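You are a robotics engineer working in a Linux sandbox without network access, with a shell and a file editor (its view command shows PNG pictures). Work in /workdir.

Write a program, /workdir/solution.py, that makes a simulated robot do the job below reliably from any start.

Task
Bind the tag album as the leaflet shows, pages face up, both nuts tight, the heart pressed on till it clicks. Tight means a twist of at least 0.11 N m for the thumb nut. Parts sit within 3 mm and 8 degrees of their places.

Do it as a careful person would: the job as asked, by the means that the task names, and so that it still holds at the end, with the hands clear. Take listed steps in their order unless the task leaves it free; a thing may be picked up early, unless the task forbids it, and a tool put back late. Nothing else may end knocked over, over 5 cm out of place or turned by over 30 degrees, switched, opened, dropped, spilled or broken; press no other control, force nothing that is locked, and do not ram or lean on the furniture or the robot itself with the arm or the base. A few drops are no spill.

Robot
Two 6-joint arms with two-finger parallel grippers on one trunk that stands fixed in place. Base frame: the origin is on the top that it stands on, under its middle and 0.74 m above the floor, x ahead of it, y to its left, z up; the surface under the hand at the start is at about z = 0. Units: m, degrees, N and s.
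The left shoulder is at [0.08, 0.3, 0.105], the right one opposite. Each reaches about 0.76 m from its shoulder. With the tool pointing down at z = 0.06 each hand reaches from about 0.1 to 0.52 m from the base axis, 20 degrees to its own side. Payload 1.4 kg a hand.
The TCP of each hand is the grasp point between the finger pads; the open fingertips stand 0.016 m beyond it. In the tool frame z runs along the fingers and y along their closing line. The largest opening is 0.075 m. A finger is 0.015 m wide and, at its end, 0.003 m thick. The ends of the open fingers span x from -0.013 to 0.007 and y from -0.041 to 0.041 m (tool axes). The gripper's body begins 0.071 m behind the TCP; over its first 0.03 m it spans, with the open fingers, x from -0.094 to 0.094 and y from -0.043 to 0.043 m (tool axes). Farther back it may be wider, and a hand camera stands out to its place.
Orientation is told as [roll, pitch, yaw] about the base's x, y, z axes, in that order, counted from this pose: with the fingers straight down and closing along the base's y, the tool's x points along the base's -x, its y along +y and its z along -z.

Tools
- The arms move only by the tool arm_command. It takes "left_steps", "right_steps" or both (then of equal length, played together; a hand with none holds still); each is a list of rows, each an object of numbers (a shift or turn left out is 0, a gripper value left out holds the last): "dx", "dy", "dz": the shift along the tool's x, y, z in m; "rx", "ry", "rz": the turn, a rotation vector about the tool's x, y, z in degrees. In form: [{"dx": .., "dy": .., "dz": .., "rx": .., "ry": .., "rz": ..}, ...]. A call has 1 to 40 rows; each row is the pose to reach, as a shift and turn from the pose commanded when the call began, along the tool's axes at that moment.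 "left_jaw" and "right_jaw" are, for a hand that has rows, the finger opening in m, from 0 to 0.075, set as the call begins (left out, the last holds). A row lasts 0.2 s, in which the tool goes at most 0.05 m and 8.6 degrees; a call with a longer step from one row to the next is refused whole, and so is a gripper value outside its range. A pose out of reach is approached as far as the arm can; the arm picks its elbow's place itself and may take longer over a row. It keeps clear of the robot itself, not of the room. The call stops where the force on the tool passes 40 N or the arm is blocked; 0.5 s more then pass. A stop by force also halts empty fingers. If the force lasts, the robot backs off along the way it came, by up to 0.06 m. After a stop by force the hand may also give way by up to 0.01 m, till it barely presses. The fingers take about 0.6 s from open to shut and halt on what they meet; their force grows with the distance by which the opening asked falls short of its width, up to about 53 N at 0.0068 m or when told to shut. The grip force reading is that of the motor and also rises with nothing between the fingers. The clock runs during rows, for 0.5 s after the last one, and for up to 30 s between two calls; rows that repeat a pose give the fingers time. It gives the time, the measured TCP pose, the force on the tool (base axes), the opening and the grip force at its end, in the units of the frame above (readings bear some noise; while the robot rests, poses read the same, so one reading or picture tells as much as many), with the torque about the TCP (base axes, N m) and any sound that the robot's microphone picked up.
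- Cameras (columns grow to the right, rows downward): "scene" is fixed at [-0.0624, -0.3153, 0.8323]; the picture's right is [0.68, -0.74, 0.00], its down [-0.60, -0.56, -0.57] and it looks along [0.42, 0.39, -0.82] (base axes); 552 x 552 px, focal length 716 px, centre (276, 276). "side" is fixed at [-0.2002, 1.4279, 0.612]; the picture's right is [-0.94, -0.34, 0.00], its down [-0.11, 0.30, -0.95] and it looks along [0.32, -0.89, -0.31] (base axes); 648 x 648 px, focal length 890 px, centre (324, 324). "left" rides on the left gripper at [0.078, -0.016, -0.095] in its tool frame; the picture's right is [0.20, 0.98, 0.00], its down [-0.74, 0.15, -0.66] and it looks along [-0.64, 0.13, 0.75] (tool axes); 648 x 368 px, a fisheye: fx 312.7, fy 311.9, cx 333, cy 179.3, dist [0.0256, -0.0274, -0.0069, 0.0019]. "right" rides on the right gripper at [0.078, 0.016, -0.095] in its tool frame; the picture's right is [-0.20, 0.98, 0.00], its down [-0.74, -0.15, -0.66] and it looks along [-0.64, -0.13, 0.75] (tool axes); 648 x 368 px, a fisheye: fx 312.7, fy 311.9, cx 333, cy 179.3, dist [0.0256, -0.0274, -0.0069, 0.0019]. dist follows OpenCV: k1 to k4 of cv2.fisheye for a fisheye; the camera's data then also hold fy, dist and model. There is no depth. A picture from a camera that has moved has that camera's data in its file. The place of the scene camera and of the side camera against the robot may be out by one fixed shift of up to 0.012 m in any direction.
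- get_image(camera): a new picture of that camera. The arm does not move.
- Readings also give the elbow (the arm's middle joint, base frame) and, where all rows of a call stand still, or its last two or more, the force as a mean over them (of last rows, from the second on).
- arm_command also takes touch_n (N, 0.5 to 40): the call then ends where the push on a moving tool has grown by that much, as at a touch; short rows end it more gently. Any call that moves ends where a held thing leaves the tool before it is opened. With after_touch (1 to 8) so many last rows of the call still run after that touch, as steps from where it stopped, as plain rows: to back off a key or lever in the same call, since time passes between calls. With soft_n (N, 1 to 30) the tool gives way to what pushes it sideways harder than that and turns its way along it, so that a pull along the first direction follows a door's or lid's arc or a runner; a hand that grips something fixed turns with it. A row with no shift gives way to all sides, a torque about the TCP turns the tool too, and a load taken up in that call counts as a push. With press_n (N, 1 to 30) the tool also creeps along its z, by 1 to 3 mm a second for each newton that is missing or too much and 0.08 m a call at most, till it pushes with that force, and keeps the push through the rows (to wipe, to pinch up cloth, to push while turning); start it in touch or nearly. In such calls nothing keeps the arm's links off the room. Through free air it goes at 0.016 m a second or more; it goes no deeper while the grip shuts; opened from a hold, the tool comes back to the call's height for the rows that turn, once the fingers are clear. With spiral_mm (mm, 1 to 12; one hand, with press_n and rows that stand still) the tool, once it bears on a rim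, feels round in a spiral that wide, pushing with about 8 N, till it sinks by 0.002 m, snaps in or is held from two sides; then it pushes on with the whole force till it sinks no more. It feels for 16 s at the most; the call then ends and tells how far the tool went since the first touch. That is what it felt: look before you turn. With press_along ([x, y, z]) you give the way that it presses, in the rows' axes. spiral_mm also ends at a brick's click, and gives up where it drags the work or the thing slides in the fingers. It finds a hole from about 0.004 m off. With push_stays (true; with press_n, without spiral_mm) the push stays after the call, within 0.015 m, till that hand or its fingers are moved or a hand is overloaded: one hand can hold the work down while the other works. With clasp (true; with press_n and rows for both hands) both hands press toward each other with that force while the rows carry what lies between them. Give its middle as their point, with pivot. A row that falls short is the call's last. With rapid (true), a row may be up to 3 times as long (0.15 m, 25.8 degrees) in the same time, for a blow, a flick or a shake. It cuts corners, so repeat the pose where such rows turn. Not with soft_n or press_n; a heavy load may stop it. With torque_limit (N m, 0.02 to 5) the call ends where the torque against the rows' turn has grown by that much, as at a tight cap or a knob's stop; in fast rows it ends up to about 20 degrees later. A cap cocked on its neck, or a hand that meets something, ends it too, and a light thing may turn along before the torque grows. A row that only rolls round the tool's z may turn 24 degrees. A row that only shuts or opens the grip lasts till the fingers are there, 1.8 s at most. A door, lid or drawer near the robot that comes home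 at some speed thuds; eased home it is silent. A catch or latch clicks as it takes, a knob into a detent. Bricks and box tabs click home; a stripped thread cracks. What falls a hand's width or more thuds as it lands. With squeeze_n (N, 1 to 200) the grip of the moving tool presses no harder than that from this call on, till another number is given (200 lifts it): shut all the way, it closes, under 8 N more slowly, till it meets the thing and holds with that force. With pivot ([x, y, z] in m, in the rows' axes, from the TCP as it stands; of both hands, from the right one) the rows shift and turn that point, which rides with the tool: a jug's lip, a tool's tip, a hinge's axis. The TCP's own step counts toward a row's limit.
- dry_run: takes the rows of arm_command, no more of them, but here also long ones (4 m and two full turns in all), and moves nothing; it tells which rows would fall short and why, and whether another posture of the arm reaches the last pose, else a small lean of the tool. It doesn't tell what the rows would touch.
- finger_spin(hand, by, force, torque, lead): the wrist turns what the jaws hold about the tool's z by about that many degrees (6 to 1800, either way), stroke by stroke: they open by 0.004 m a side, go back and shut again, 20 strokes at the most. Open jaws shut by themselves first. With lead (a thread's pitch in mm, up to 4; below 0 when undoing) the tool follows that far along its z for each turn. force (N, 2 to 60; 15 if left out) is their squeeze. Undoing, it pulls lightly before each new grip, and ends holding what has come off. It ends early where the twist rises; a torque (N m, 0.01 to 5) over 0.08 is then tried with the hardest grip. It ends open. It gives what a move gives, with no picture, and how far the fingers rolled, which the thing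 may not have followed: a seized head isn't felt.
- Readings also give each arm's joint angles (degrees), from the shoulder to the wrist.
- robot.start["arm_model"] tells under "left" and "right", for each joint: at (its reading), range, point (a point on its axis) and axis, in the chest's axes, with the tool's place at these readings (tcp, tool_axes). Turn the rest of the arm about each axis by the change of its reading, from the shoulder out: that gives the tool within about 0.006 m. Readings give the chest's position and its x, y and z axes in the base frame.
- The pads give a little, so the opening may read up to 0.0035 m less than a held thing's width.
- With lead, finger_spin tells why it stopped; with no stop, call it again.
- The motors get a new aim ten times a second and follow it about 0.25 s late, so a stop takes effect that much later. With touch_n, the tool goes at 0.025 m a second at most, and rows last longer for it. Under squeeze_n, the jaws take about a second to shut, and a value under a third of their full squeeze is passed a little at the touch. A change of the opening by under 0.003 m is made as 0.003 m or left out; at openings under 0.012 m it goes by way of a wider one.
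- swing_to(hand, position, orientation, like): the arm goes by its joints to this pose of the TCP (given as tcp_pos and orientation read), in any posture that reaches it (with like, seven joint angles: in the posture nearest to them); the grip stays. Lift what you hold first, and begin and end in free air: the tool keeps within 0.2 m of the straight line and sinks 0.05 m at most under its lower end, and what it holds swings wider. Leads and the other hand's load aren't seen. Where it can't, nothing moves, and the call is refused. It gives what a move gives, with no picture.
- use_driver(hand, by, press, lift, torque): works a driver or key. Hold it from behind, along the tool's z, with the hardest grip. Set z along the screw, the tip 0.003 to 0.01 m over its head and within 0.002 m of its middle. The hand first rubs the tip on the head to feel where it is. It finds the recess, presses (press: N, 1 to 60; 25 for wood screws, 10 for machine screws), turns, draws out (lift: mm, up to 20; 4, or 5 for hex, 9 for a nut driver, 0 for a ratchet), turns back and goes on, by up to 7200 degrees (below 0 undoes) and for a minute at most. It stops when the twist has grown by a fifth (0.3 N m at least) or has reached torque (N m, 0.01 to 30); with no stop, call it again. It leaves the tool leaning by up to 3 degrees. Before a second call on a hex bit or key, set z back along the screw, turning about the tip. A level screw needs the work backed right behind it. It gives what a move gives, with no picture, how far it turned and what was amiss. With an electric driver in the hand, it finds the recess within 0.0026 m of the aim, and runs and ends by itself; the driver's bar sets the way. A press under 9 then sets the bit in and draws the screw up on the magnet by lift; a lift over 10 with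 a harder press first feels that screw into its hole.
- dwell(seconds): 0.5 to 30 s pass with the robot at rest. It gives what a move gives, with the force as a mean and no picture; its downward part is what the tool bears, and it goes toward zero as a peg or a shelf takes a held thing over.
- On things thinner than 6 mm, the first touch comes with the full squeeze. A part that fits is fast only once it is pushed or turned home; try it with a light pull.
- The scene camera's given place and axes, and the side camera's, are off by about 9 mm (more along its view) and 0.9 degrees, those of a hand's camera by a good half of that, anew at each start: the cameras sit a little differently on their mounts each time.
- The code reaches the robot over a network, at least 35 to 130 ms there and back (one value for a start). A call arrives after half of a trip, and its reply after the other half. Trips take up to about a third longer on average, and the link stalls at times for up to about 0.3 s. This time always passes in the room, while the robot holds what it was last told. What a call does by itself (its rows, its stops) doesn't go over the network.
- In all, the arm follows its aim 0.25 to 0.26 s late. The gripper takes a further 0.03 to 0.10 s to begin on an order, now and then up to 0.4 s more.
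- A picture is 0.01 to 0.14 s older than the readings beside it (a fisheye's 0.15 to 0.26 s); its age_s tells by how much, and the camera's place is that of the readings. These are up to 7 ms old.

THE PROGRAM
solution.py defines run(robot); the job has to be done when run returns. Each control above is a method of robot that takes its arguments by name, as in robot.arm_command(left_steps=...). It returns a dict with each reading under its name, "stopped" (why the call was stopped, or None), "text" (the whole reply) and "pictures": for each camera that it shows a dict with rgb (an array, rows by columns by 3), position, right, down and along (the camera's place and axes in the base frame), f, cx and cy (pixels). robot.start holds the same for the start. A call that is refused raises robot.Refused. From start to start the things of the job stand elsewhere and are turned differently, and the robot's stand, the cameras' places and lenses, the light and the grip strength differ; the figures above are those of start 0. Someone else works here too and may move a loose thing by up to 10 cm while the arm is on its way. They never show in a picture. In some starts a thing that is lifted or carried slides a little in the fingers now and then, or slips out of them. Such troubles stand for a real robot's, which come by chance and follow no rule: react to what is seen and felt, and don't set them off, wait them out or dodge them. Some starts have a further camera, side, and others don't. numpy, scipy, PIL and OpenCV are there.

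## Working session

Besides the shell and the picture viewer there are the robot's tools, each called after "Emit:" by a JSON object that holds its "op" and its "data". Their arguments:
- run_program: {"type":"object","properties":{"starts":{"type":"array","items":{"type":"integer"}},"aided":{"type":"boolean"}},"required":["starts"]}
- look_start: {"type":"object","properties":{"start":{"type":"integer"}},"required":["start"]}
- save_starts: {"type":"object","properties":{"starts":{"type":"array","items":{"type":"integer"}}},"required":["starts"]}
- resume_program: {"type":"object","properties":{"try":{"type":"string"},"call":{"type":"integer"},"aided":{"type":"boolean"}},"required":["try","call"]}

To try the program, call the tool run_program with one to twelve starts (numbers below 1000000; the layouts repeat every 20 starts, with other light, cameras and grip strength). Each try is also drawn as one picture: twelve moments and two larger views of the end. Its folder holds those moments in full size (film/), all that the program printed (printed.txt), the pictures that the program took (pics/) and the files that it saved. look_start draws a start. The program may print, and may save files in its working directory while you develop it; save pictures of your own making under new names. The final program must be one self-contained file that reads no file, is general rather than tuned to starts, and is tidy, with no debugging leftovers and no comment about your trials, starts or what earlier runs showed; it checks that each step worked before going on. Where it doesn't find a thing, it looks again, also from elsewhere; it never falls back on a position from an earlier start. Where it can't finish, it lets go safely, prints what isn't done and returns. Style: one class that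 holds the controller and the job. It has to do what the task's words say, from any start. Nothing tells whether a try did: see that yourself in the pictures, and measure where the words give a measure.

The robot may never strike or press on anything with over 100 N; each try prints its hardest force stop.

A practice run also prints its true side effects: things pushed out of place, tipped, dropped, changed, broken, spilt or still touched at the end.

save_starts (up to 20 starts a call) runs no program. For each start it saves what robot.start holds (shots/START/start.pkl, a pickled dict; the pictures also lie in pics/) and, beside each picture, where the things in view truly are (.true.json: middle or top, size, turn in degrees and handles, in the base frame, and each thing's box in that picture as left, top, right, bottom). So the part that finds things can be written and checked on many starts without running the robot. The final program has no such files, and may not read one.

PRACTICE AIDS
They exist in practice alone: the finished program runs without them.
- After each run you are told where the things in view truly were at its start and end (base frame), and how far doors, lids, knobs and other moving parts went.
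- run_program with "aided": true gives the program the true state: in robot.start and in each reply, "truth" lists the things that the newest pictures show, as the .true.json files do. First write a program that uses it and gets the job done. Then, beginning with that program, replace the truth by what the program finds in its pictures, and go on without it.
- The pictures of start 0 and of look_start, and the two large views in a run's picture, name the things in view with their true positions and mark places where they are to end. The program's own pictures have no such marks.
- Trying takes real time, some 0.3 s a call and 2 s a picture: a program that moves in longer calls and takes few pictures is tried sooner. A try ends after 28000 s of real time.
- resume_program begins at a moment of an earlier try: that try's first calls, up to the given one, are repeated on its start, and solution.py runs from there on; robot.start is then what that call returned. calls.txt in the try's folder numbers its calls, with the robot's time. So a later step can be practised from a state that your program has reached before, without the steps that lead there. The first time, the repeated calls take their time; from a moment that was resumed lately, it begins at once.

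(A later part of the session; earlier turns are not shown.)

```bash
cd /workdir; cat src_v11/e_job.py
```

```text
# ------------------------------------------------------------------- the job

TIP = 17.  # how far the fingertips stand beyond the TCP, with a mm to spare
BODY = np.array([(x, y, np.interp(x, (-100, 10, 106), (-55, -58, -97)))  # the fingers' roots and the camera
                 for x, y in product(np.linspace(-100, 106, 21), np.linspace(-46, 46, 9))])
WALL = -620.  # the room's wall to the right of the board
TRAVEL_HEIGHT = 100.  # of an empty hand's TCP, in the base frame
CLEARANCE = 13.  # under a load
OPEN_BY = (16, 9)  # how much wider than a part the fingers open to take it, if there is room and if not
SQUEEZE = 15  # N
PRESS = 30  # N, at the most, on the heart
SHAKE = (.9, -.8, .7, -.6, .5, -.42, .34, -.26, .18, -.1, 0, 0, 0)  # degrees; lets the joints' friction go
DIPS = np.array([(0, 0), (-.4, 0), (-.4, .8), (-.4, -.8), (.5, 0), (-1, 0), (.3, .8), (.3, -.8),  # places to try
                 (-1, -.8), (-1, .8), (0, -1.6), (0, 1.6), (.9, 0), (0, 0)])
OPEN_PLACES = [frame(x, y) for x, y in product((45, 15, 75), (-85, 85, -115, 115))]  # to lay a part by
TRIES = 20  # for each step
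FAR = (20, 14, 10, 6, 3, 2, 2)  # reaches of a fit, in pixels, for a part that may be well off
LEANS = (31, -47)  # the hand's steepest, with its camera high and low; from one to the other it tips a part over
TURNED = sigma(4, .5, 2, 12)  # how a part may lie whose heading is hard to tell
GUIDED = sigma(.5, 5, 6, .5)  # how a part may lie that the posts or the slot hold in place
THREADED = sigma(.45, 5, .5, .01)  # and a nut on its post
TIGHT = (.2, .14)  # N m beyond a free nut's twist: the aim, and the least that will do; 0.11 is asked for
JOINT_LAG = np.radians([.2, .35, .3, .3, .15, .1])  # by which friction holds moving joints back


def finger_points(opening):
    """Points all over the fingers, in the tool's frame."""
    ridges = fingers(opening) + [0, 0, TIP - FINGER_DEPTHS[0]]
    shares = np.linspace(0, 1, 5)[:, None, None, None, None]
    rings = ridges + shares * (np.roll(ridges, 1, 1) - ridges)
    return (rings[..., :-1, :] + shares[..., None] * np.diff(rings, axis=3)).reshape(-1, 3)


def hand_points(opening):
    return np.vstack([finger_points(opening), BODY])


def grips(headings, depth, leans=(0,), shifts=(0,), middle=0.):
    """Poses of the tool on a part, plainest first, with the fingertips at a depth over its foot."""
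    poses, skin = [], finger_points(0)
    for lean, shift, yaw in sorted(product(leans, shifts, headings), key=lambda g: 2 * abs(g[0]) + abs(g[1])):
        turned = frame(0, 0, 0, yaw, lean) @ DOWN
        pad = apply(turned, [0, 0, TIP - 3])
        poses.append(frame(middle - pad[0], shift - pad[1], depth - apply(turned, skin)[:, 2].min()) @ turned)
    return poses


def leaflet(points):
    """How high the leaflet, which leans behind the board, stands at these points."""
    return (points[:, 0] - 170) * 1.8


def headroom(points, height):
    """How far the points stay above the things, whose height is told by this function."""
    return (points[:, 2] - height(points)).min()


def free_grips(part, start, choice, opening, height):
    """Those grips, numbered and deepest first, that still get a hold when raised clear of the things around."""
    hand, free = np.vstack([hand_points(wide) for wide in np.linspace(opening, min(opening, part.width + 3), 3)]), []
    for number, grip in enumerate(choice):
        rise = max(0, -.5 - headroom(apply(start @ grip, hand), height))
        if rise < part.play:
            free.append((round(rise), number, inv(start) @ raised(start, rise) @ grip))
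    return [entry[1:] for entry in sorted(free)]


def either_way(*values):
    return [0] + [sign * value for value, sign in product(values, (-1, 1))]


def make_part(name, shape, pose, width, marks, **traits):
    """A loose part. It has grips to fit it with, and spare grips to take it to one of its stands."""
    usual = dict(rests=[np.eye(4)],  # how it lies on a level top: right side up, then fallen over
                 waist=(0, 0, 0),  # where it is gripped when it has fallen over
                 headings=range(-180, 180, 10),  # at which it is sought
                 is_round=False,
                 rolls=(),  # by which it may lean sideways on something
                 spread=sigma(4, 2, 2, 5),  # how far it may be from where it is expected
                 slide=sigma(1.5, 1.5, 3, 2),  # how far it may slide in the fingers
                 glare=0,  # how much of its colour it may lose where it shines
                 blur=0,  # a slide that is too small to tell
                 play=3,  # how much higher than planned it may be gripped
                 glimpsed=False,  # whether it has only been seen from afar
                 setbacks=0,
                 used=[],  # poses of the tool with which it has been taken
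                 likely=[],  # poses that it may have fallen into
                 missed=[])  # poses at which it turned out not to be
    return Record(name=name, shape=shape, pose=pose, width=width, marks=marks, **{**usual, **traits})


def make_strips():
    """The last strip is held by its upper half: the fingers may not reach under it on the stack."""
    shape, leans = strip_shape(), either_way(12, 24)
    stands = [place @ frame(yaw=yaw) for yaw, place in product((0, 180), STRIP_SEATS)]
    stands += [place @ frame(yaw=yaw) for yaw, place in product((0, 180, 90, -90), OPEN_PLACES)]
    return [make_part('spine strip', shape, seat, 16, POSTS * [0, 1, 0], headings=range(-90, 90, 5), play=1.5 - depth,
                      rolls=(-50, -25, 25, 50),
                      grips=grips((90, -90), depth, leans, either_way(14)),
                      spare=grips((90, -90), depth, leans, either_way(14, 28, 42)), stands=stands)
            for seat, depth in zip(STRIP_SEATS, (-2.5, -2.5, -2.5, .5))]


def make_sheets():
    choice, spare = (grips((90, -90), -2, either_way(12, 24), either_way(20, 38, *more)) for more in ([], [46]))
    stands = [seat @ frame(yaw=yaw) for yaw, seat in product((0, 90, -90, 180), SHEET_SEATS)]
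    stands += [frame(-65, y, SEAT, yaw) for y, yaw in product((-125, -160), (90, -90))]  # across the strips' rails
    traits = dict(play=2.8, grips=choice, spare=spare, stands=stands)
    shapes = {name + ' page': sheet_shape(colour, 3.5, tag_marks(tags)) for name, (colour, tags) in PAGES.items()}
    shapes['front cover'] = sheet_shape(KRAFT, COVER_LABEL, [(put(box(5.7, 9.2), *SLOT), DARK)])
    return [make_part(name, shapes[name], seat, 56, POSTS, **traits) for name, seat in zip(shapes, SHEET_SEATS)]


def make_nuts():
    """A nut may fall on its top or on its side."""
    around, shape = range(-180, 180, 30), nut_shape()
    traits = dict(rests=[np.eye(4)] + [laid(shape, frame(pitch=pitch)) for pitch in (180, 90)], waist=(0, 0, 7),
                  is_round=True, headings=[0], spread=sigma(4, .4, 1, .01), slide=sigma(.4, 1.5, 1, .01),
                  blur=.8, glare=.4, twists=[], started=False,
                  grips=grips(around, 3), spare=grips(around, 3, (0, -12, -24)),
                  stands=[place @ frame(yaw=yaw) for place, yaw in product(OPEN_PLACES, either_way(90))])
    return [make_part('thumb nut', shape, None, 20, np.zeros((1, 3)), **traits) for _ in POSTS]


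def make_heart():
    """It may fall on its face, or come to stand on its lobes or on a straight edge.

    Its last spare grips take it by such an edge and the opposite lobe.
    """
    shape, leans, edge = heart_shape(), either_way(13, 26, 39), 45.6
    rests = [HEART_REST] + [laid(shape, frame(pitch=pitch) @ frame(yaw=yaw))
                            for pitch, yaw in ((180, 0), (90, 0), (90, 90 + edge), (90, -90 - edge))]
    slanted = [frame(1.4, -3.5 * side, 0, edge * side) @ grip for grip in grips((0, 180), 2, leans) for side in (1, -1)]
    return make_part('heart', shape, None, 27, np.array([[0, 3.5, -PEG], [0, -3.5, -PEG]]),
                     rests=rests, waist=(5, 0, 4.5), spread=TURNED, slide=sigma(.6, 1.2, 3, 2), blur=1, glare=.75,
                     grips=grips((0, 180), 2, either_way(13, 26), middle=5),
                     spare=grips((0, 180), 2, leans, middle=5) + slanted,
                     stands=[place @ frame(yaw=yaw) for place, yaw in product(OPEN_PLACES, either_way(45, 90))])


def paced(poses, stride):
    """Rows through these poses, eased in and out, at most a stride apart."""
    steps = [gap(a, b) for a, b in zip(poses, poses[1:])]
    marks = np.cumsum([0] + [max(norm(s[:3]) / stride, np.degrees(norm(s[3:])) / 7.5, 1e-3) for s in steps])
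    count = int(np.ceil(marks[-1] * np.pi / 2))
    places = np.interp(marks[-1] * (1 - np.cos(np.arange(1, count) * np.pi / count)) / 2, marks, range(len(poses)))
    return [nudge(poses[int(place)], steps[int(place)] * (place % 1)) for place in places] + poses[-1:]


def shaken(pose, size):
    """Rows that rock the tool about its TCP, less and less."""
    axis = pose[:3, :3] @ [1, 1, 0] + [0, 0, 1.5]
    return [nudge(pose, np.r_[0, 0, 0, axis * np.radians(angle * size)]) for angle in SHAKE]


def misfit(part, goal):
    """How far the part's holes or its peg lie beside those of the goal, and how far above them."""
    miss = apply(part.pose, part.marks) - apply(goal, part.marks)
    return norm(miss[:, :2], axis=1).max(), miss[abs(miss[:, 2]).argmax(), 2]


def hangs(part):
    """How high the higher of a flat part's holes is."""
    return apply(part.pose, part.marks)[:, 2].max()


def rest_of(part):
    """That one of its ways to lie which is nearest to how the part is turned."""
    return max(part.rests, key=lambda rest: rest[2, :3] @ part.pose[2, :3])


def plan_of(part):
    """The frame of the surface on which the part lies."""
    return part.pose @ inv(rest_of(part))


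def is_small(part):
    return len(part.rests) > 1


def may_be_upset(part):
    return part.setbacks > 0 and is_small(part)


def stands_round(part, rest):
    """Whether the part, lying in this way, is the same from all sides."""
    return part.is_round and tilt(rest) < 45


def footprint(part, margin):
    """A grid over the part's ground plan and a margin around it."""
    half = abs(corners(part.shape)[:, :2]).max(0) + margin
    return lift(np.array(list(product(*(np.linspace(-side, side, int(side / 2) + 2) for side in half)))), 0)


def dropped(part, plan, height):
    """The pose in which a part comes to rest over a place of the ground plan, given the height of things."""
    patch = footprint(part, -3)
    x, y, z = linprog([0, 0, 1], -patch - [0, 0, 1], -height(apply(plan, patch)), bounds=(None, None)).x
    return plan @ frame(z=z, pitch=-np.degrees(np.arctan(x)), roll=np.degrees(np.arctan(y))) @ part.rests[0]


class Setback(Exception):
    """A step has not worked."""


def posture(arm, read):
    """The joint angles for a pose, or for one a little nearer the shoulder if it is just out of reach."""
    inward = np.r_[arm.chain.points[1] - read[:3, 3], 0, 0, 0]
    for share in (0, .02, .05):
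        joints = inverse(arm.chain, nudge(read, share * inward))
        if joints is not None:
            return joints
    raise Setback('a place is out of reach')


def over(arm, read):
    """A pose at travel height over this one."""
    return eased(arm.chain, raised(read, max(0, TRAVEL_HEIGHT - read[2, 3])))


class AlbumBinder:
    """Holds the robot, what is known of the kit, and the steps of the job."""

    def __init__(self, robot):
        self.robot = robot
        chest = frame(*np.array(robot.start['chest position']) * 1000)
        chest[:3, :3] = np.transpose(robot.start['chest axes'])
        self.arms = [Record(name=name, side=side, chain=make_chain(robot.start['arm_model'][name], chest),
                            mount=None, held=None, grip=None, source=None, engaged=None, parked=False,
                            sightings=[], errors=np.zeros(len(ERROR_SIGMA)), free_twists=[.07] * 5)
                     for name, side in (('left', 1), ('right', -1))]
        self.take_readings(robot.start)
        for arm in self.arms:
            arm.aim = arm.read
        self.origin = None  # the board's pose in the base frame
        self.clicked = False

        self.board = Record(shape=board_shape(), pose=np.eye(4))
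        self.nest = Record(shape=nest_shape(), pose=NEST)
        self.fixed = [self.board, self.nest, Record(shape=fittings_shape(), pose=np.eye(4))]
        self.back = Record(shape=sheet_shape(KRAFT, 3.5, tag_marks(PAGES['green'][1]), False), pose=NEST)
        self.posts = Record(shape=posts_shape(), pose=NEST)
        self.strips, self.sheets, self.nuts, self.heart = make_strips(), make_sheets(), make_nuts(), make_heart()
        self.cover = self.sheets[-1]
        self.things = [*self.fixed, self.back, self.posts, *self.strips, *self.sheets, *self.nuts, self.heart]

    # ---- where the hands are

    def take_readings(self, reply):
        for arm in self.arms:
            roll, pitch, yaw = reply[arm.name + '_orientation']
            arm.read = frame(*np.array(reply[arm.name + '_tcp_pos']) * 1000, yaw, pitch, roll) @ DOWN
            arm.joints = np.radians(reply[arm.name + '_joint angles'])[JOINTS]
            arm.opening = reply[arm.name + '_gripper_width'] * 1000

    def learn(self, arm, tool):
        """Learns from a sighting of the tool how the arm's readings err."""
        terms, error = error_terms(arm.chain, arm.joints), gap(arm.read, self.origin @ tool)
        arm.sightings.append(Record(joints=arm.joints, terms=terms, error=error))
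        noise = sigma(.7, .5, .15, .2)
        slopes = np.vstack([seen.terms / noise[:, None] for seen in arm.sightings])
        errors = np.concatenate([seen.error / noise for seen in arm.sightings])
        arm.errors = np.linalg.solve(slopes.T @ slopes + np.diag(ERROR_SIGMA ** -2), slopes.T @ errors)

    def reading_error(self, arm, joints):
        """The learnt error, and near the last sighting also what that left unexplained."""
        error = error_terms(arm.chain, joints) @ arm.errors
        for last in arm.sightings[-1:]:
            nearness = np.exp(-norm(np.degrees(joints - last.joints) / 40) ** 2)
            error += nearness * (last.error - last.terms @ arm.errors)
        return error

    def tool(self, arm):
        """Where the tool truly is."""
        return inv(self.origin) @ nudge(arm.read, self.reading_error(arm, arm.joints))

    def as_read(self, arm, tool):
        """What the readings will be with the tool truly at this pose."""
        true = self.origin @ tool
        read = nudge(true, -self.reading_error(arm, arm.joints))
        for _ in range(2):
            read = nudge(true, -self.reading_error(arm, posture(arm, read)))
        return read

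    # ---- moving

    @staticmethod
    def rows(arm, poses):
        """The poses as steps from the aim. Turns go on past half a circle."""
        steps = [np.zeros(6)]
        for pose in poses:
            step = untwist(inv(arm.aim) @ pose) * np.repeat([.001, 180 / np.pi], 3)
< truncated lines 295-806 >
...stand in islice(suitable, 20):
                detour = self.way(part, part.pose, [stand], spare, self.arms)
                if detour:
                    self.take(part, detour)
                    self.lay_by(detour.arm, stand)
                    way = self.way(part, part.pose, ends, choice, arms)
                    break
            else:
                part.missed, part.glimpsed = [*part.missed, part.pose], True
                self.shove(part, spare)
        self.take(part, way)
        return way.arm, way.end

    def set_upright(self, part):
        """Tips a part that has fallen over back, by nearly a quarter turn at a time."""
        for _ in range(4):
            rest = rest_of(part)
            if rest is part.rests[0]:
                return
            middle, _, height = apply(rest, part.waist)
            depth = max(1.5, height - 4.5)
            steep = [grips([yaw], depth, [lean], middle=middle)[0] for yaw, lean in zip((0, 180), LEANS)]
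            around = range(0, 360, 30 if stands_round(part, rest) else 180)
            spare = grips(around, depth, either_way(13, 26), middle=middle)
            tipped = inv(rest) @ laid(part.shape, frame(pitch=LEANS[1] - LEANS[0]) @ rest)
            ends = [stand @ tipped for stand in self.free_stands(part)]
            self.lay_by(*self.fetch(part, ends, self.arms, list(inv(rest) @ steep), list(inv(rest) @ spare)))
            self.seek(part)
        raise Setback(f'the {part.name} does not stay upright')

    def bring(self, arm, goal):
        """Carries the held part to a little above the goal, and looks."""
        self.carry(arm, raised(goal, 10) @ arm.grip)
        return self.look(arm)

    def align(self, arm, goal, within=.6):
        """Brings the held part to the goal, in free air."""
        for attempt in range(8):
            self.move(arm, goal @ arm.grip)
            self.look(arm)
            beside, above = misfit(arm.held, goal)
            if beside < within + .09 * attempt and abs(above) < 1.3:
                return
        raise Setback(f'the {arm.held.name} does not come to rest over its place')

    def insert(self, arm, hover, drop, enough):
        """Aligns the held part in the air and lowers it. Where it lands on a rim, it is tried a little aside."""
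        drift = np.zeros(2)
        for offset in 1.5 * DIPS[:8]:
            aim = frame(*offset) @ hover
            self.align(arm, aim)
            self.guide(arm, frame(*-drift, -drop) @ aim)
            if misfit(arm.held, hover)[1] < -enough:
                return
            drift = .8 * drift + .5 * gap(aim, arm.held.pose)[:2]
            self.move(arm, raised(self.tool(arm), 6), .5)
        raise Setback(f'the {arm.held.name} does not go into its place')

    def thread(self, arm, goal):
        """Dips the held part past the posts' ledge. Where it catches, it is lifted and dipped a little aside."""
        high, low = (raised(goal, LEDGE + rise - goal[2, 3]) for rise in (2.5, -5.5))
        drift = np.zeros(2)
        for number, offset in enumerate(DIPS):
            if hangs(arm.held) < LEDGE - 1.2:
                return
            if number:
                self.guide(arm, frame(*offset - drift) @ high)
            self.guide(arm, frame(*offset - drift) @ low)
            drift = .8 * drift + .5 * (gap(goal, arm.held.pose)[:2] - offset)
        raise Setback(f'the {arm.held.name} catches on the posts')

    def lower(self, arm, goal, floor):
        """Slides the held part down the posts, till it lies or the fingertips are down to the floor."""
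        for _ in range(3):
            tips = apply(goal @ arm.grip, hand_points(arm.held.width))[:, 2].min()
            low = raised(goal, max(0, floor - tips))
            if abs(misfit(arm.held, low)[1]) > 2.2:
                self.guide(arm, low, 4)

    def press(self, part, goal, height):
        """Presses with the shut fingers on the top, at this height, of a part that is almost home."""
        way = self.way(part, goal, [goal], grips(either_way(45, 90), height, (0, -12, -24)), self.arms, [0])
        if way is None:
            raise Setback(f'the {part.name} is out of reach')
        arm, touch = way.arm, way.grip
        poised = raised(goal @ touch, max(0, misfit(part, goal)[1]) + 2)
        self.travel(arm, self.as_read(arm, raised(poised, 15)), 0)
        self.look(arm, part)
        self.move(arm, poised)
        self.push(arm)
        self.rise(arm, 38)
        self.command(arm, [arm.aim] * 3, 45)
        self.check(arm, part, goal)

    def start_thread(self, arm, tip):
        """Sets the held nut on a post's tip. Once the thread has taken it, lifting it would lift the album."""
        view, nut = self.bring(arm, raised(tip, 10)), arm.held
        if collar_sign(view, nut.pose @ frame(z=NUT_HEIGHT)) > .45:
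            flip = nut.rests[1]
            nut.pose, arm.grip, arm.source = nut.pose @ flip, inv(flip) @ arm.grip, arm.source @ flip
            raise Setback('the thumb nut is upside down')
        self.align(arm, raised(tip, 10), .7)
        arm.engaged = tip
        for _ in range(3):
            self.guide(arm, raised(tip, -1.5))
            beside, above = misfit(arm.held, tip)
            if beside < 1.6 and above < 2:
                break

    def roll(self, arm, seat, headings, heights):
        """Rows that roll the tool over a nut's seat, each ahead by what the joints' friction holds back."""
        reads = [self.as_read(arm, seat @ frame(z=z, yaw=yaw) @ DOWN) for yaw, z in zip(headings, heights)]
        joints = np.array([posture(arm, read) for read in reads])
        ahead = JOINT_LAG * np.tanh(np.gradient(np.degrees(joints), axis=0) / .15)
        return [nudge(read, forward(arm.chain, at)[1] @ step) for read, at, step in zip(reads, joints, ahead)]

    def straddle(self, arm, nut, seat, yaw):
        """Brings the open fingers round a nut on its post, with their tips above the cover's label."""
        for attempt in range(6):
            view, before = self.look(arm, nut), nut.pose
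            nut.pose = seat @ frame(z=(inv(seat) @ before)[2, 3])
            if self.refit(view, nut, THREADED, (8, 5, 3, 2, 2), .5):
                nut.started |= misfit(nut, seat)[1] < 4.5
            elif not nut.started:
                nut.pose = None
                raise Setback('the thumb nut has come off its post')
            tool = seat @ frame(z=TIP + max(nut.pose[2, 3] - seat[2, 3] + 4, COVER_LABEL + 1.8), yaw=yaw) @ DOWN
            miss = gap(self.tool(arm), tool)
            if norm(miss[:2]) < 1.3 + .1 * attempt and abs(miss[2]) < 1.1 + .1 * attempt:
                return
            self.move(arm, tool, .8)
        raise Setback('the fingers do not come to rest round the thumb nut')

    def stroke(self, arm, nut, seat, headings, length=40):
        """Turns the gripped nut, so many rows at a time, till it holds; lets go and rolls back.

        Gives the twists with which it has held, beyond that of a free nut.
        """
        height, twists = self.tool(arm)[2, 3] - seat[2, 3], []
        rows = self.roll(arm, seat, headings, height - np.linspace(.3, 1, len(headings)))
        for done in range(length, len(rows) + length, length):
            reply = self.command(arm, rows[done - length:done])
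            reading, free = reply[arm.name + '_wrist_torque'][2], np.median(arm.free_twists)
            if reading > free + .09:
                twists.append(reading - free)
            else:
                arm.free_twists.append(reading)
            if reply['stopped'] or len(twists) == 3:
                break
        arm.held = None
        self.command(arm, [arm.aim] * 3, nut.width + 14)
        if reply['stopped']:
            raise Setback(f"the {arm.name} arm was stopped: {reply['stopped']}")
        back = headings[:done][::-1]
        self.settle(arm, self.roll(arm, seat, back, height + 3 * np.sin(np.linspace(.1, np.pi, len(back))) ** .3), .8)
        return twists

    # ---- the steps

    def stack(self, part, level):
        """Puts a strip or a sheet on the posts, with its foot at this height."""
        is_strip = part.width < 20
        places = [frame(POSTS[0, 0], 0, level, yaw) for yaw in (0, 180)] if is_strip else [frame(z=level)]
        ends = [self.posts.pose @ place for place in places]
        goal, lying = min(ends, key=lambda end: misfit(part, end)[0]), min(level + 4, LEDGE - 1)
        if misfit(part, goal)[0] > 3 or hangs(part) > POST_TOP - 3:
            arm, goal = self.fetch(part, ends, self.arms)
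            caught = [raised(goal, LEDGE - level - abs(roll) * .7) @ frame(roll=roll) for roll in (0, 7, -7)]
            part.likely = [goal, raised(goal, POST_TOP - level), *caught]
            hover = raised(goal, POST_TOP + 2.5 - level)
            self.bring(arm, hover)
            self.insert(arm, hover, 7.2, 4.5)
        elif hangs(part) > lying:
            way = self.way(part, part.pose, [goal], part.grips, self.arms)
            self.take(part, way, 0)
            arm = way.arm
        else:
            arm = None
        if arm:
            arm.engaged = goal
            self.thread(arm, goal)
            self.lower(arm, goal, min(level + 6, LEDGE - 1.5) if is_strip else level - 3)
            self.release(arm)
        if misfit(part, goal)[0] > 2.5 or hangs(part) > lying:
            raise Setback(f'the {part.name} does not lie flat on the stack')
        part.pose = goal if is_strip else frame(*part.pose[:2, 3], level, heading(part.pose))

    def fasten(self, nut, post):
        """Sets a nut on a post and screws it down till it is tight."""
        seat = frame(*apply(self.posts.pose, post)[:2], STACK_TOP)
        sweeps = {arm.name: self.sweep(arm, seat) for arm in self.arms}
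        arms = sorted(self.arms, key=lambda arm: -len(sweeps[arm.name]))
        arms = [arm for arm in arms if len(sweeps[arm.name]) > max(6, .6 * len(sweeps[arms[0].name]))]
        if not arms:
            raise Setback('the post is out of reach')
        if nut.started or misfit(nut, seat)[0] < 4:
            arm, headings = arms[0], sweeps[arms[0].name]
            self.clear_for(arm)
            self.travel(arm, self.as_read(arm, nut.pose @ frame(z=45, yaw=headings[0]) @ DOWN), nut.width + 14)
        else:
            arm, _ = self.fetch(nut, [seat @ frame(yaw=yaw) for yaw in (0, 90, -90, 180)], arms)
            headings = sweeps[arm.name]
            arm.grip = frame(yaw=headings[0] - heading(arm.grip @ DOWN)) @ arm.grip  # the nut is round
            nut.likely = [raised(seat, POST_TOP - 1 - STACK_TOP)]
            self.start_thread(arm, nut.likely[0])
            self.stroke(arm, nut, seat, headings)
        for _ in range(500 // len(headings)):
            self.straddle(arm, nut, seat, headings[0])
            near, tries = misfit(nut, seat)[1] < 3.4, len(nut.twists) // 3
            if near and tries and np.mean(sorted(nut.twists)[-3:]) >= np.interp(tries, (2, 5), TIGHT):
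                self.rise(arm, 35)
                return
            self.command(arm, [arm.aim] * 6, 0, squeeze_n=45 + 6 * tries if near else SQUEEZE)
            if arm.opening < COLLAR * 1.5:
                self.command(arm, [arm.aim] * 3, nut.width + 14)
                nut.pose, nut.started = None, False
                raise Setback('the thumb nut has come off its post')
            twists = self.stroke(arm, nut, seat, headings, 3 if near else 40)
            nut.twists = nut.twists + twists if near else []
        raise Setback('the thumb nut does not come tight')

    def pin(self, heart):
        """Sets the heart's peg into the cover's slot and presses it on."""
        slot = frame(*SLOT, SHEET + COVER_LABEL)
        goal = self.cover.pose @ slot
        beside, above = misfit(heart, goal)
        if beside > 4 or not self.clicked and (beside > 3 or above > PEG - 1.5):
            arm, _ = self.fetch(heart, [goal], self.arms)
            self.refit(self.bring(arm, raised(goal, PEG + 6)), self.cover, sigma(1, .3, .3, 1), (4, 3, 2))
            goal, self.clicked = self.cover.pose @ slot, False
            heart.likely = [goal, raised(goal, 3)]
            self.insert(arm, raised(goal, PEG + 3), 8, 4.6)
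            arm.engaged = goal
            self.command(arm, [arm.aim] * 3, 0, squeeze_n=55)
            self.push(arm)
            self.release(arm)
        if not self.clicked:
            self.press(heart, goal, HEART_HEIGHT)
        if not self.clicked or misfit(heart, goal)[0] > 4:
            raise Setback('the heart has not clicked home')

    def recover(self):
        """Frees the hands and lifts them. A part that is on its posts or in its slot is let go there."""
        for arm in self.arms:
            part = arm.held
            if part and arm.opening < part.width - 6:
                arm.held = part.pose = None
            elif part and arm.engaged is not None:
                self.release(arm)
            elif part:
                stands = [s for s in self.free_stands(part) if self.reaches(arm, s @ arm.grip, 3)]
                self.lay_by(arm, (stands + [arm.source])[0])
                part.glimpsed = True
            if arm.read[2, 3] < TRAVEL_HEIGHT - 30:
                self.travel(arm, over(arm, arm.aim))

    def persist(self, step, part, *details):
        """Tries a step till it has worked."""
        for attempt in range(TRIES):
            try:
                if attempt:
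                    self.recover()
                if part.pose is None or part.glimpsed:
                    self.seek(part)
                self.set_upright(part)
                return step(part, *details)
            except (Setback, self.robot.Refused) as setback:
                part.setbacks += 1
                print(f'Setback: {setback}.')
        raise Setback(f'the {part.name} could not be put in its place')

    def withdraw(self):
        """Lets go of whatever is held and takes both hands aside."""
        for _ in range(TRIES):
            try:
                self.recover()
                for arm in self.arms:
                    self.park(arm)
                return
            except (Setback, self.robot.Refused) as setback:
                print(f'Setback: {setback}.')

    def run(self):
        steps = []
        for number, (strip, sheet) in enumerate(zip(self.strips, self.sheets)):
            level = SHEET + number * (STRIP + SHEET)
            steps += [(self.stack, strip, level), (self.stack, sheet, level + STRIP)]
        steps += [(self.fasten, nut, post) for nut, post in zip(self.nuts, POSTS)] + [(self.pin, self.heart)]
        try:
            self.find_board()
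            self.survey([*self.nuts, self.heart], False)
            while steps:
                self.persist(*steps[0])
                del steps[0]
        except (Setback, self.robot.Refused) as setback:
            print(f'Stopping: {setback}.')
        self.withdraw()
        print('Not in place: ' + ', '.join(step[1].name for step in steps) + '.' if steps else 'The album is bound.')
```

```bash
cd /workdir; cat src_v11/f_run.py; cat src_v11/a_geometry.py; wc -l src_v11/*; cat ed.py
```

```text
def run(robot):
    AlbumBinder(robot).run()
"""Binds the tag album.

Lengths are in mm. Poses are 4 x 4 matrices in the kit board's frame, whose
origin is the middle of its top, unless a name says otherwise. Every picture of
a hand camera is matched with a drawn model of the kit. That tells where the
hand truly is, where the parts lie and how a held part sits in the fingers.
"""
from itertools import groupby, islice, product
from types import SimpleNamespace as Record

import cv2
import numpy as np
from numpy.linalg import inv, norm
from scipy.optimize import linprog
from scipy.spatial.transform import Rotation

# ------------------------------------------------------------------ geometry

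DOWN = np.diag([-1., 1., -1., 1.])  # the tool with its fingers straight down


def twist(step):
    """The pose that has this shift and rotation vector."""
    pose = np.eye(4)
    pose[:3, :3] = cv2.Rodrigues(np.array(step[3:], float))[0]
    pose[:3, 3] = step[:3]
    return pose


def untwist(pose):
    return np.r_[pose[:3, 3], Rotation.from_matrix(pose[:3, :3]).as_rotvec()]


def frame(x=0., y=0., z=0., yaw=0., pitch=0., roll=0.):
    pose = np.eye(4)
    pose[:3, :3] = Rotation.from_euler('ZYX', [yaw, pitch, roll], degrees=True).as_matrix()
    pose[:3, 3] = x, y, z
    return pose


def apply(pose, points):
    return np.asarray(points) @ pose[:3, :3].T + pose[:3, 3]


def nudge(pose, step):
    """The pose shifted and turned about its own origin, along the outer axes."""
    moved = twist(step) @ pose
    moved[:3, 3] = pose[:3, 3] + step[:3]
    return moved


def gap(pose, goal):
    """The step that nudges the pose to the goal."""
    return np.r_[goal[:3, 3] - pose[:3, 3], untwist(goal @ inv(pose))[3:]]


def raised(pose, height):
    return frame(z=height) @ pose


def heading(pose):
    return np.degrees(np.arctan2(pose[1, 0], pose[0, 0]))


def tilt(pose):
    return np.degrees(np.arccos(np.clip(abs(pose[2, 2]), 0, 1)))


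def sigma(shift, rise, lean, turn):
    """Uncertainty of a pose: sideways and up in mm, in tilt and in heading in degrees."""
    return np.r_[shift, shift, rise, np.radians([lean, lean, turn])]

   72 src_v11/a_geometry.py
  138 src_v11/b_kit.py
  462 src_v11/c_vision.py
   88 src_v11/d_arm.py
 1103 src_v11/e_job.py
    4 src_v11/f_run.py
 1867 total
def sub(a,b,f='/workdir/src/e_job.py'):
    s=open(f).read(); assert s.count(a)==1,(s.count(a),a); open(f,'w').write(s.replace(a,b))
def method(name,text,f='/workdir/src/e_job.py'):
    import re
    s=open(f).read(); m=re.search(r'^    def %s\(.*?(?=^    def |^    # ----|^    @static|^\S|\Z)'%name,s,re.S|re.M); assert m,name
    open(f,'w').write(s[:m.start()]+(text.strip('\n')+'\n\n' if text.strip() else '')+s[m.end():])
def func(name,text,f):
    import re
    s=open(f).read(); m=re.search(r'^def %s\(.*?(?=^def |^# ---|^class |^[A-Z_]+ = |\Z)'%name,s,re.S|re.M); assert m,name
    open(f,'w').write(s[:m.start()]+(text.strip('\n')+'\n\n\n' if text.strip() else '')+s[m.end():])
```

```bash
cd /workdir; sed -n 293,560p src_v11/e_job.py
```

```text
        for pose in poses:
            step = untwist(inv(arm.aim) @ pose) * np.repeat([.001, 180 / np.pi], 3)
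            if norm(step[3:] - steps[-1][3:]) > 180:
                step[3:] *= 1 - 360 / norm(step[3:])
            steps.append(step)
        return {arm.name + '_steps': [dict(zip(('dx', 'dy', 'dz', 'rx', 'ry', 'rz'), s.tolist())) for s in steps[1:]]}

    def command(self, arm, poses, opening=None, **options):
        """Runs through poses given as readings. Gives the last reply."""
        if opening is not None:
            options[arm.name + '_jaw'] = min(opening, 75) / 1000
        arm.parked = False
        for first in range(0, len(poses), 40):
            some = poses[first:first + 40]
            reply = self.robot.arm_command(**self.rows(arm, some), **options)
            self.take_readings(reply)
            self.clicked |= any(sound in (reply.get('heard') or '') for sound in ('snap', 'click'))
            if reply['stopped'] or 'out of reach' in reply['text']:
                arm.aim = arm.read
                break
            arm.aim = some[-1]
        return reply

    def route(self, arm, read):
        """Poses up from where the hand is, across by the joints, and down to a pose."""
        start, end = (posture(arm, over(arm, pose)) for pose in (arm.aim, read))
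        return [arm.aim, *(over(arm, forward(arm.chain, joints)[0]) for joints in np.linspace(start, end, 10)), read]

    def settle(self, arm, poses, shake, opening=None, free=True):
        """Runs through the poses and rocks to rest. In free air, the next move makes up for what it ends short."""
        reply = self.command(arm, poses + shaken(poses[-1], shake), opening)
        if reply['stopped']:
            raise Setback(f"the {arm.name} arm was stopped: {reply['stopped']}")
        if norm(gap(poses[-1], arm.read)[:3]) > 25:
            raise Setback(f'the {arm.name} arm has fallen short')
        short = gap(arm.aim, arm.read)
        arm.aim = nudge(arm.aim, free * short * (1 if norm(short[:3]) > 2.5 else .5))

    def travel(self, arm, read, opening=None):
        """Takes the tool over the kit to a pose given as a reading."""
        self.settle(arm, paced(self.route(arm, read), 36), .8, opening)

    def carry(self, arm, tool):
        """Takes the tool to a true pose, with its load a finger's width over whatever lies on the way."""
        read, height = self.as_read(arm, tool), self.terrain(arm.held, 12)
        load = np.vstack([hand_points(arm.held.width), apply(inv(arm.grip), footprint(arm.held, 0))])
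        poses, needs = [], []
        for joints in np.linspace(posture(arm, arm.aim), posture(arm, read), 40):
            poses.append(forward(arm.chain, joints)[0])
            points = apply(inv(self.origin) @ nudge(poses[-1], self.reading_error(arm, joints)), load)
            needs.append(poses[-1][2, 3] + CLEARANCE + (np.maximum(height(points), NUT_HEIGHT) - points[:, 2]).max())
        places = np.array(poses)[:, :2, 3]
        levels = [np.max(needs - norm(places - place, axis=1)) for place in places]
        across = [eased(arm.chain, raised(pose, level - pose[2, 3])) for pose, level in zip(poses, levels)]
        self.settle(arm, paced([arm.aim, *across, read], 20), .8)

    def approach(self, arm, tool, stride):
        return paced([arm.aim, self.as_read(arm, tool)], stride)

    def move(self, arm, tool, shake=1., stride=8):
        """Takes the tool straight to a true pose near by."""
        self.settle(arm, self.approach(arm, tool, stride), shake)

    def rise(self, arm, height):
        self.settle(arm, paced([arm.aim, eased(arm.chain, raised(arm.read, height))], 12), .5)

    def guide(self, arm, goal, stride=2):
        """Takes the held part straight to a pose where it may touch something, and looks."""
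        self.settle(arm, self.approach(arm, goal @ arm.grip, stride), .6, free=False)
        self.look(arm)

    def push(self, arm):
        """Presses straight down, ever harder, till it clicks. Lets up, but not so far as to lift what is held."""
        start = arm.aim
        for depth in np.arange(3, 6 + 2 * PRESS, 3):
            reply = self.command(arm, shaken(raised(start, -depth), .4))
            if self.clicked or reply['stopped'] or norm(reply[arm.name + '_force']) > PRESS:
                break
        self.command(arm, paced([arm.aim, raised(start, -min(depth, 7))], 3))

    def park(self, arm):
        """Takes the arm aside, but keeps it well off the wall."""
        if not arm.parked:
            y = 300 * arm.side if self.origin is None else max(390 * arm.side, self.origin[1, 3] + WALL + 130)
            self.travel(arm, frame(275, y, 165, (y - 300 * arm.side) / 6, -12) @ DOWN)
            arm.parked = True

    def clear_for(self, arm):
        for other in self.arms:
            if other is not arm:
                self.park(other)

    # ---- seeing

    def known(self, *without):
        return [t for t in self.things if t.pose is not None and not any(t is other for other in without)]

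    def picture(self, arm):
        """A view from the arm's camera. The first clear one also tells how the camera sits on the tool."""
        view = make_view(self.robot.get_image(camera=arm.name)['pictures'][arm.name])
        if arm.mount is None:
            mount, share = fit_fingers(view, inv(arm.read) @ view.pose, arm.opening)
            if share < .6:
                raise Setback(f'the {arm.name} camera does not show the fingers clearly')
            arm.mount = mount
        hide_hand(view, arm.mount, arm.opening)
        return view

    def locate(self, arm, view, near, unsure=None):
        """Corrects the view's pose by the things at rest, of which one may have been moved. Tells if it worked.

        The last tries do without those loose things that have had the most say.
        """
        def settle_on(pose):
            view.pose = pose
            if arm.held:
                arm.held.pose = pose @ inv(arm.mount) @ inv(arm.grip)

        resting, expected, fixed = self.known(arm.held, unsure), view.pose, len(self.fixed)
        for attempt, rough in enumerate((False, True, False, False) if near else (True,)):
            settle_on(expected)
            if rough:
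                settle_on(inv(fit_patches(view, resting)) @ expected)
            spread = CAMERA_SIGMA if rough else sigma(3, 3, .6, .6)
            shift, agree, visible = fit(view, self.known(), resting, view.pose, spread, (7, 4, 2.5, 2))
            trusted = np.arange(len(resting)) != fixed + np.argmax(visible[fixed:] - 1.8 * agree[fixed:])
            if (agree[trusted].sum() > max(17, .55 * visible[trusted].sum())
                    and agree[:fixed].sum() > .4 * visible[:fixed].sum() - 4):
                settle_on(inv(shift) @ view.pose)
                return True
            if attempt:
                del resting[fixed + np.argmax(agree[fixed:])]
        settle_on(expected)
        return False

    def look(self, arm, unsure=None):
        """A picture that tells where the tool is, and how a held part sits in it."""
        view = self.picture(arm)
        view.pose = self.tool(arm) @ arm.mount
        if arm.held and arm.opening < arm.held.width - 6:
            raise Setback(f'the {arm.held.name} is not in the fingers')
        if not self.locate(arm, view, len(arm.sightings) > 1, unsure):
            raise Setback(f'the {arm.name} camera cannot make out the kit')
        self.learn(arm, view.pose @ inv(arm.mount))
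        if arm.held:
            self.check_grip(arm, view)
        return view

    def check_grip(self, arm, view):
        """Sees whether the held part has slid. A small part's edges may be faint, and its distance tells little."""
        part, expected = arm.held, arm.held.pose
        if not (self.follow(view, part) or self.refit(view, part, .3 * part.slide, (3, 2), .35)
                or is_small(part) and mismatch(view, self.known(part), part) < .25):
            raise Setback(f'the {part.name} has shifted in the fingers')
        slid, ray = gap(expected, part.pose), expected[:3, 3] - view.pose[:3, 3]
        if norm(np.cross(slid[:3], ray)) / norm(ray) + 12 * norm(slid[3:]) < part.blur:
            part.pose = expected
        arm.grip = inv(part.pose) @ view.pose @ inv(arm.mount)

    def refit(self, view, part, spread, reaches=(10, 6, 3, 2, 2), least=.55, pivot=None):
        """Corrects a part's pose by the picture. Gives the share of its edges that agree, if it is there."""
        pivot = part.pose if pivot is None else pivot
        shift, (agree,), (visible,) = fit(view, self.known(), [part], pivot, spread, reaches)
        if agree < least * max(visible, 14):
            return 0
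        part.pose = shift @ part.pose
        return agree / visible

    def follow(self, view, part):
        """Like refit, for a part that may have slid or tipped."""
        return self.refit(view, part, part.slide, (5, 3, 2, 2)) or self.refit(view, part, 3.3 * part.slide, FAR)

    def see(self, view, part):
        """Like refit, for a loose part. One that rests on the board or on a seat is taken to lie just so."""
        rest, plan = rest_of(part), plan_of(part)
        spread = (part.spread if rest is part.rests[0] else TURNED) * ([1, 1, 1, 2, 5, 1] if tilt(plan) > 8 else 1)
        share = self.refit(view, part, spread, least=.3 if may_be_upset(part) else .55, pivot=plan)
        if share and may_be_upset(part):
            share += .42 - 2.5 * mismatch(view, self.known(part), part)
        if share < .55 or not looks_like(view, self.known(part), part):
            return 0
        plan = part.pose @ inv(rest)
        for level in (0, SEAT):
            if tilt(plan) < 3 and abs(plan[2, 3] - level) < 1.6:
                flat = frame(*plan[:2, 3], level, heading(plan))
                part.pose = flat @ rest
                self.refit(view, part, np.minimum(spread, sigma(2, .02, .02, 2)), (4, 2), pivot=flat)
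        return share

    def find_board(self):
        album = self.nest.shape + self.back.shape
        for (x, y, yaw), arm in product(((300, 250, -70), (260, 130, -40), (380, 280, -50)), self.arms):
            self.travel(arm, frame(x, y * arm.side, 150, yaw * arm.side, -6) @ DOWN, 75)
            try:
                view = self.picture(arm)
            except Setback:
                continue
            camera = view.pose = arm.read @ arm.mount
            for pose in spot(view, album, frame(z=11), range(-40, 41, 8), [], overhead(350, 0, 600, 900, 2.5)):
                view.pose = NEST @ inv(pose) @ camera
                if self.locate(arm, view, False):
                    yaw = heading(camera @ inv(view.pose))
                    x, y, _ = camera[:3, 3] - apply(frame(yaw=yaw), view.pose[:3, 3])
                    self.origin = frame(x, y, 11, yaw)
                    self.learn(arm, view.pose @ inv(arm.mount))
                    return
            self.park(arm)
        raise Setback('the kit board is nowhere to be seen')

    def scan(self, arm, place, parts, anywhere=True):
        """Takes the arm to where its camera has a place of the board well in view, and seeks these parts.

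        After each setback it looks from another side, and at a part that leans steeply from well round it.
        """
        target = apply(self.origin, [*place, 0])
        toward = (target - arm.chain.points[0])[:2]
        short = norm(toward) - np.clip(norm(toward) - 30, 190, 370)
        steep = any(part.pose is not None and tilt(plan_of(part)) > 35 for part in parts)
        aside = arm.side * (-60 if steep else (0, -20, -60, 20)[sum(part.setbacks for part in parts) % 4])
        yaw = np.degrees(np.arctan2(toward[1], toward[0])) + aside
        x, y, _ = target - apply(frame(yaw=yaw), [short, 0, 0])
        try:
            self.clear_for(arm)
            self.travel(arm, over(arm, frame(max(x, 200), y, 135, yaw, np.clip(5 - short / 6, -25, 0)) @ DOWN), 75)
            view = self.look(arm, *parts[:1])
        except Setback:
            return False
        return all([self.search(view, part, anywhere) for part in parts])

    @staticmethod
    def choose(part, poses, judge):
        """Gives the part that pose, as corrected by the judge, which is judged best, or none. Tells the verdict."""
        verdicts = [(0, None)]
        for part.pose in poses:
            verdicts.append((judge(), part.pose))
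        verdict, part.pose = max(verdicts, key=lambda one: one[0])
        return verdict

    def guesses(self, view, part, others, by_edges, height):
        """Poses in which a part may lie, on the board, on other things or rolled against them."""
        camera, rest, poses = view.pose[:3, 3], part.rests[0], []
        for pose in spot(view, part.shape, rest, part.headings, others, overhead(-15, 0, 342, 620, 1.5), by_edges):
            plan = pose @ inv(rest)
            for level in (-11, 0, SEAT, 15, 22, 29, 36):
                x, y, _ = plan[:3, 3] + (camera - plan[:3, 3]) * level / (camera[2] - part.shape[-1].high)
                place = frame(x, y, 0, heading(plan))
                lying = dropped(part, place, height)
                if abs(lying[2, 3] - rest[2, 3] - level) < 4.5:
                    poses.append(lying)
                if level == 0 and tilt(lying @ inv(rest)) > 2:
                    poses.append(pose)
                if level == 0 and height(apply(place, footprint(part, 5))).max() > 3:
                    poses += [place @ frame(z=part.width / 2 * np.sin(np.radians(abs(roll))), pitch=roll)
                              for roll in part.rolls]
        return poses + [pose @ part.rests[1] for pose in poses if part.is_round and may_be_upset(part)]

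    def upsets(self, view, part):
        """Poses in which a small part may lie, any way up, wherever the picture has a stray patch of its colour."""
        height, levels, poses = self.terrain(part, 3), np.arange(-11., POST_TOP + 1), []
        for pixel in stains(view, self.known(part), part):
            ray = ground(view, np.tile(pixel, (len(levels), 1)), levels[:, None] + 7)
            for (x, y, _), level, top in zip(ray, levels, height(ray)):
                if -.5 < top - level <= .5:
                    poses += [frame(x, y, top, yaw) @ rest for rest in part.rests
                              for yaw in range(0, 360, 360 if stands_round(part, rest) else 36)]
        return poses

    def leanings(self, part, height):
```

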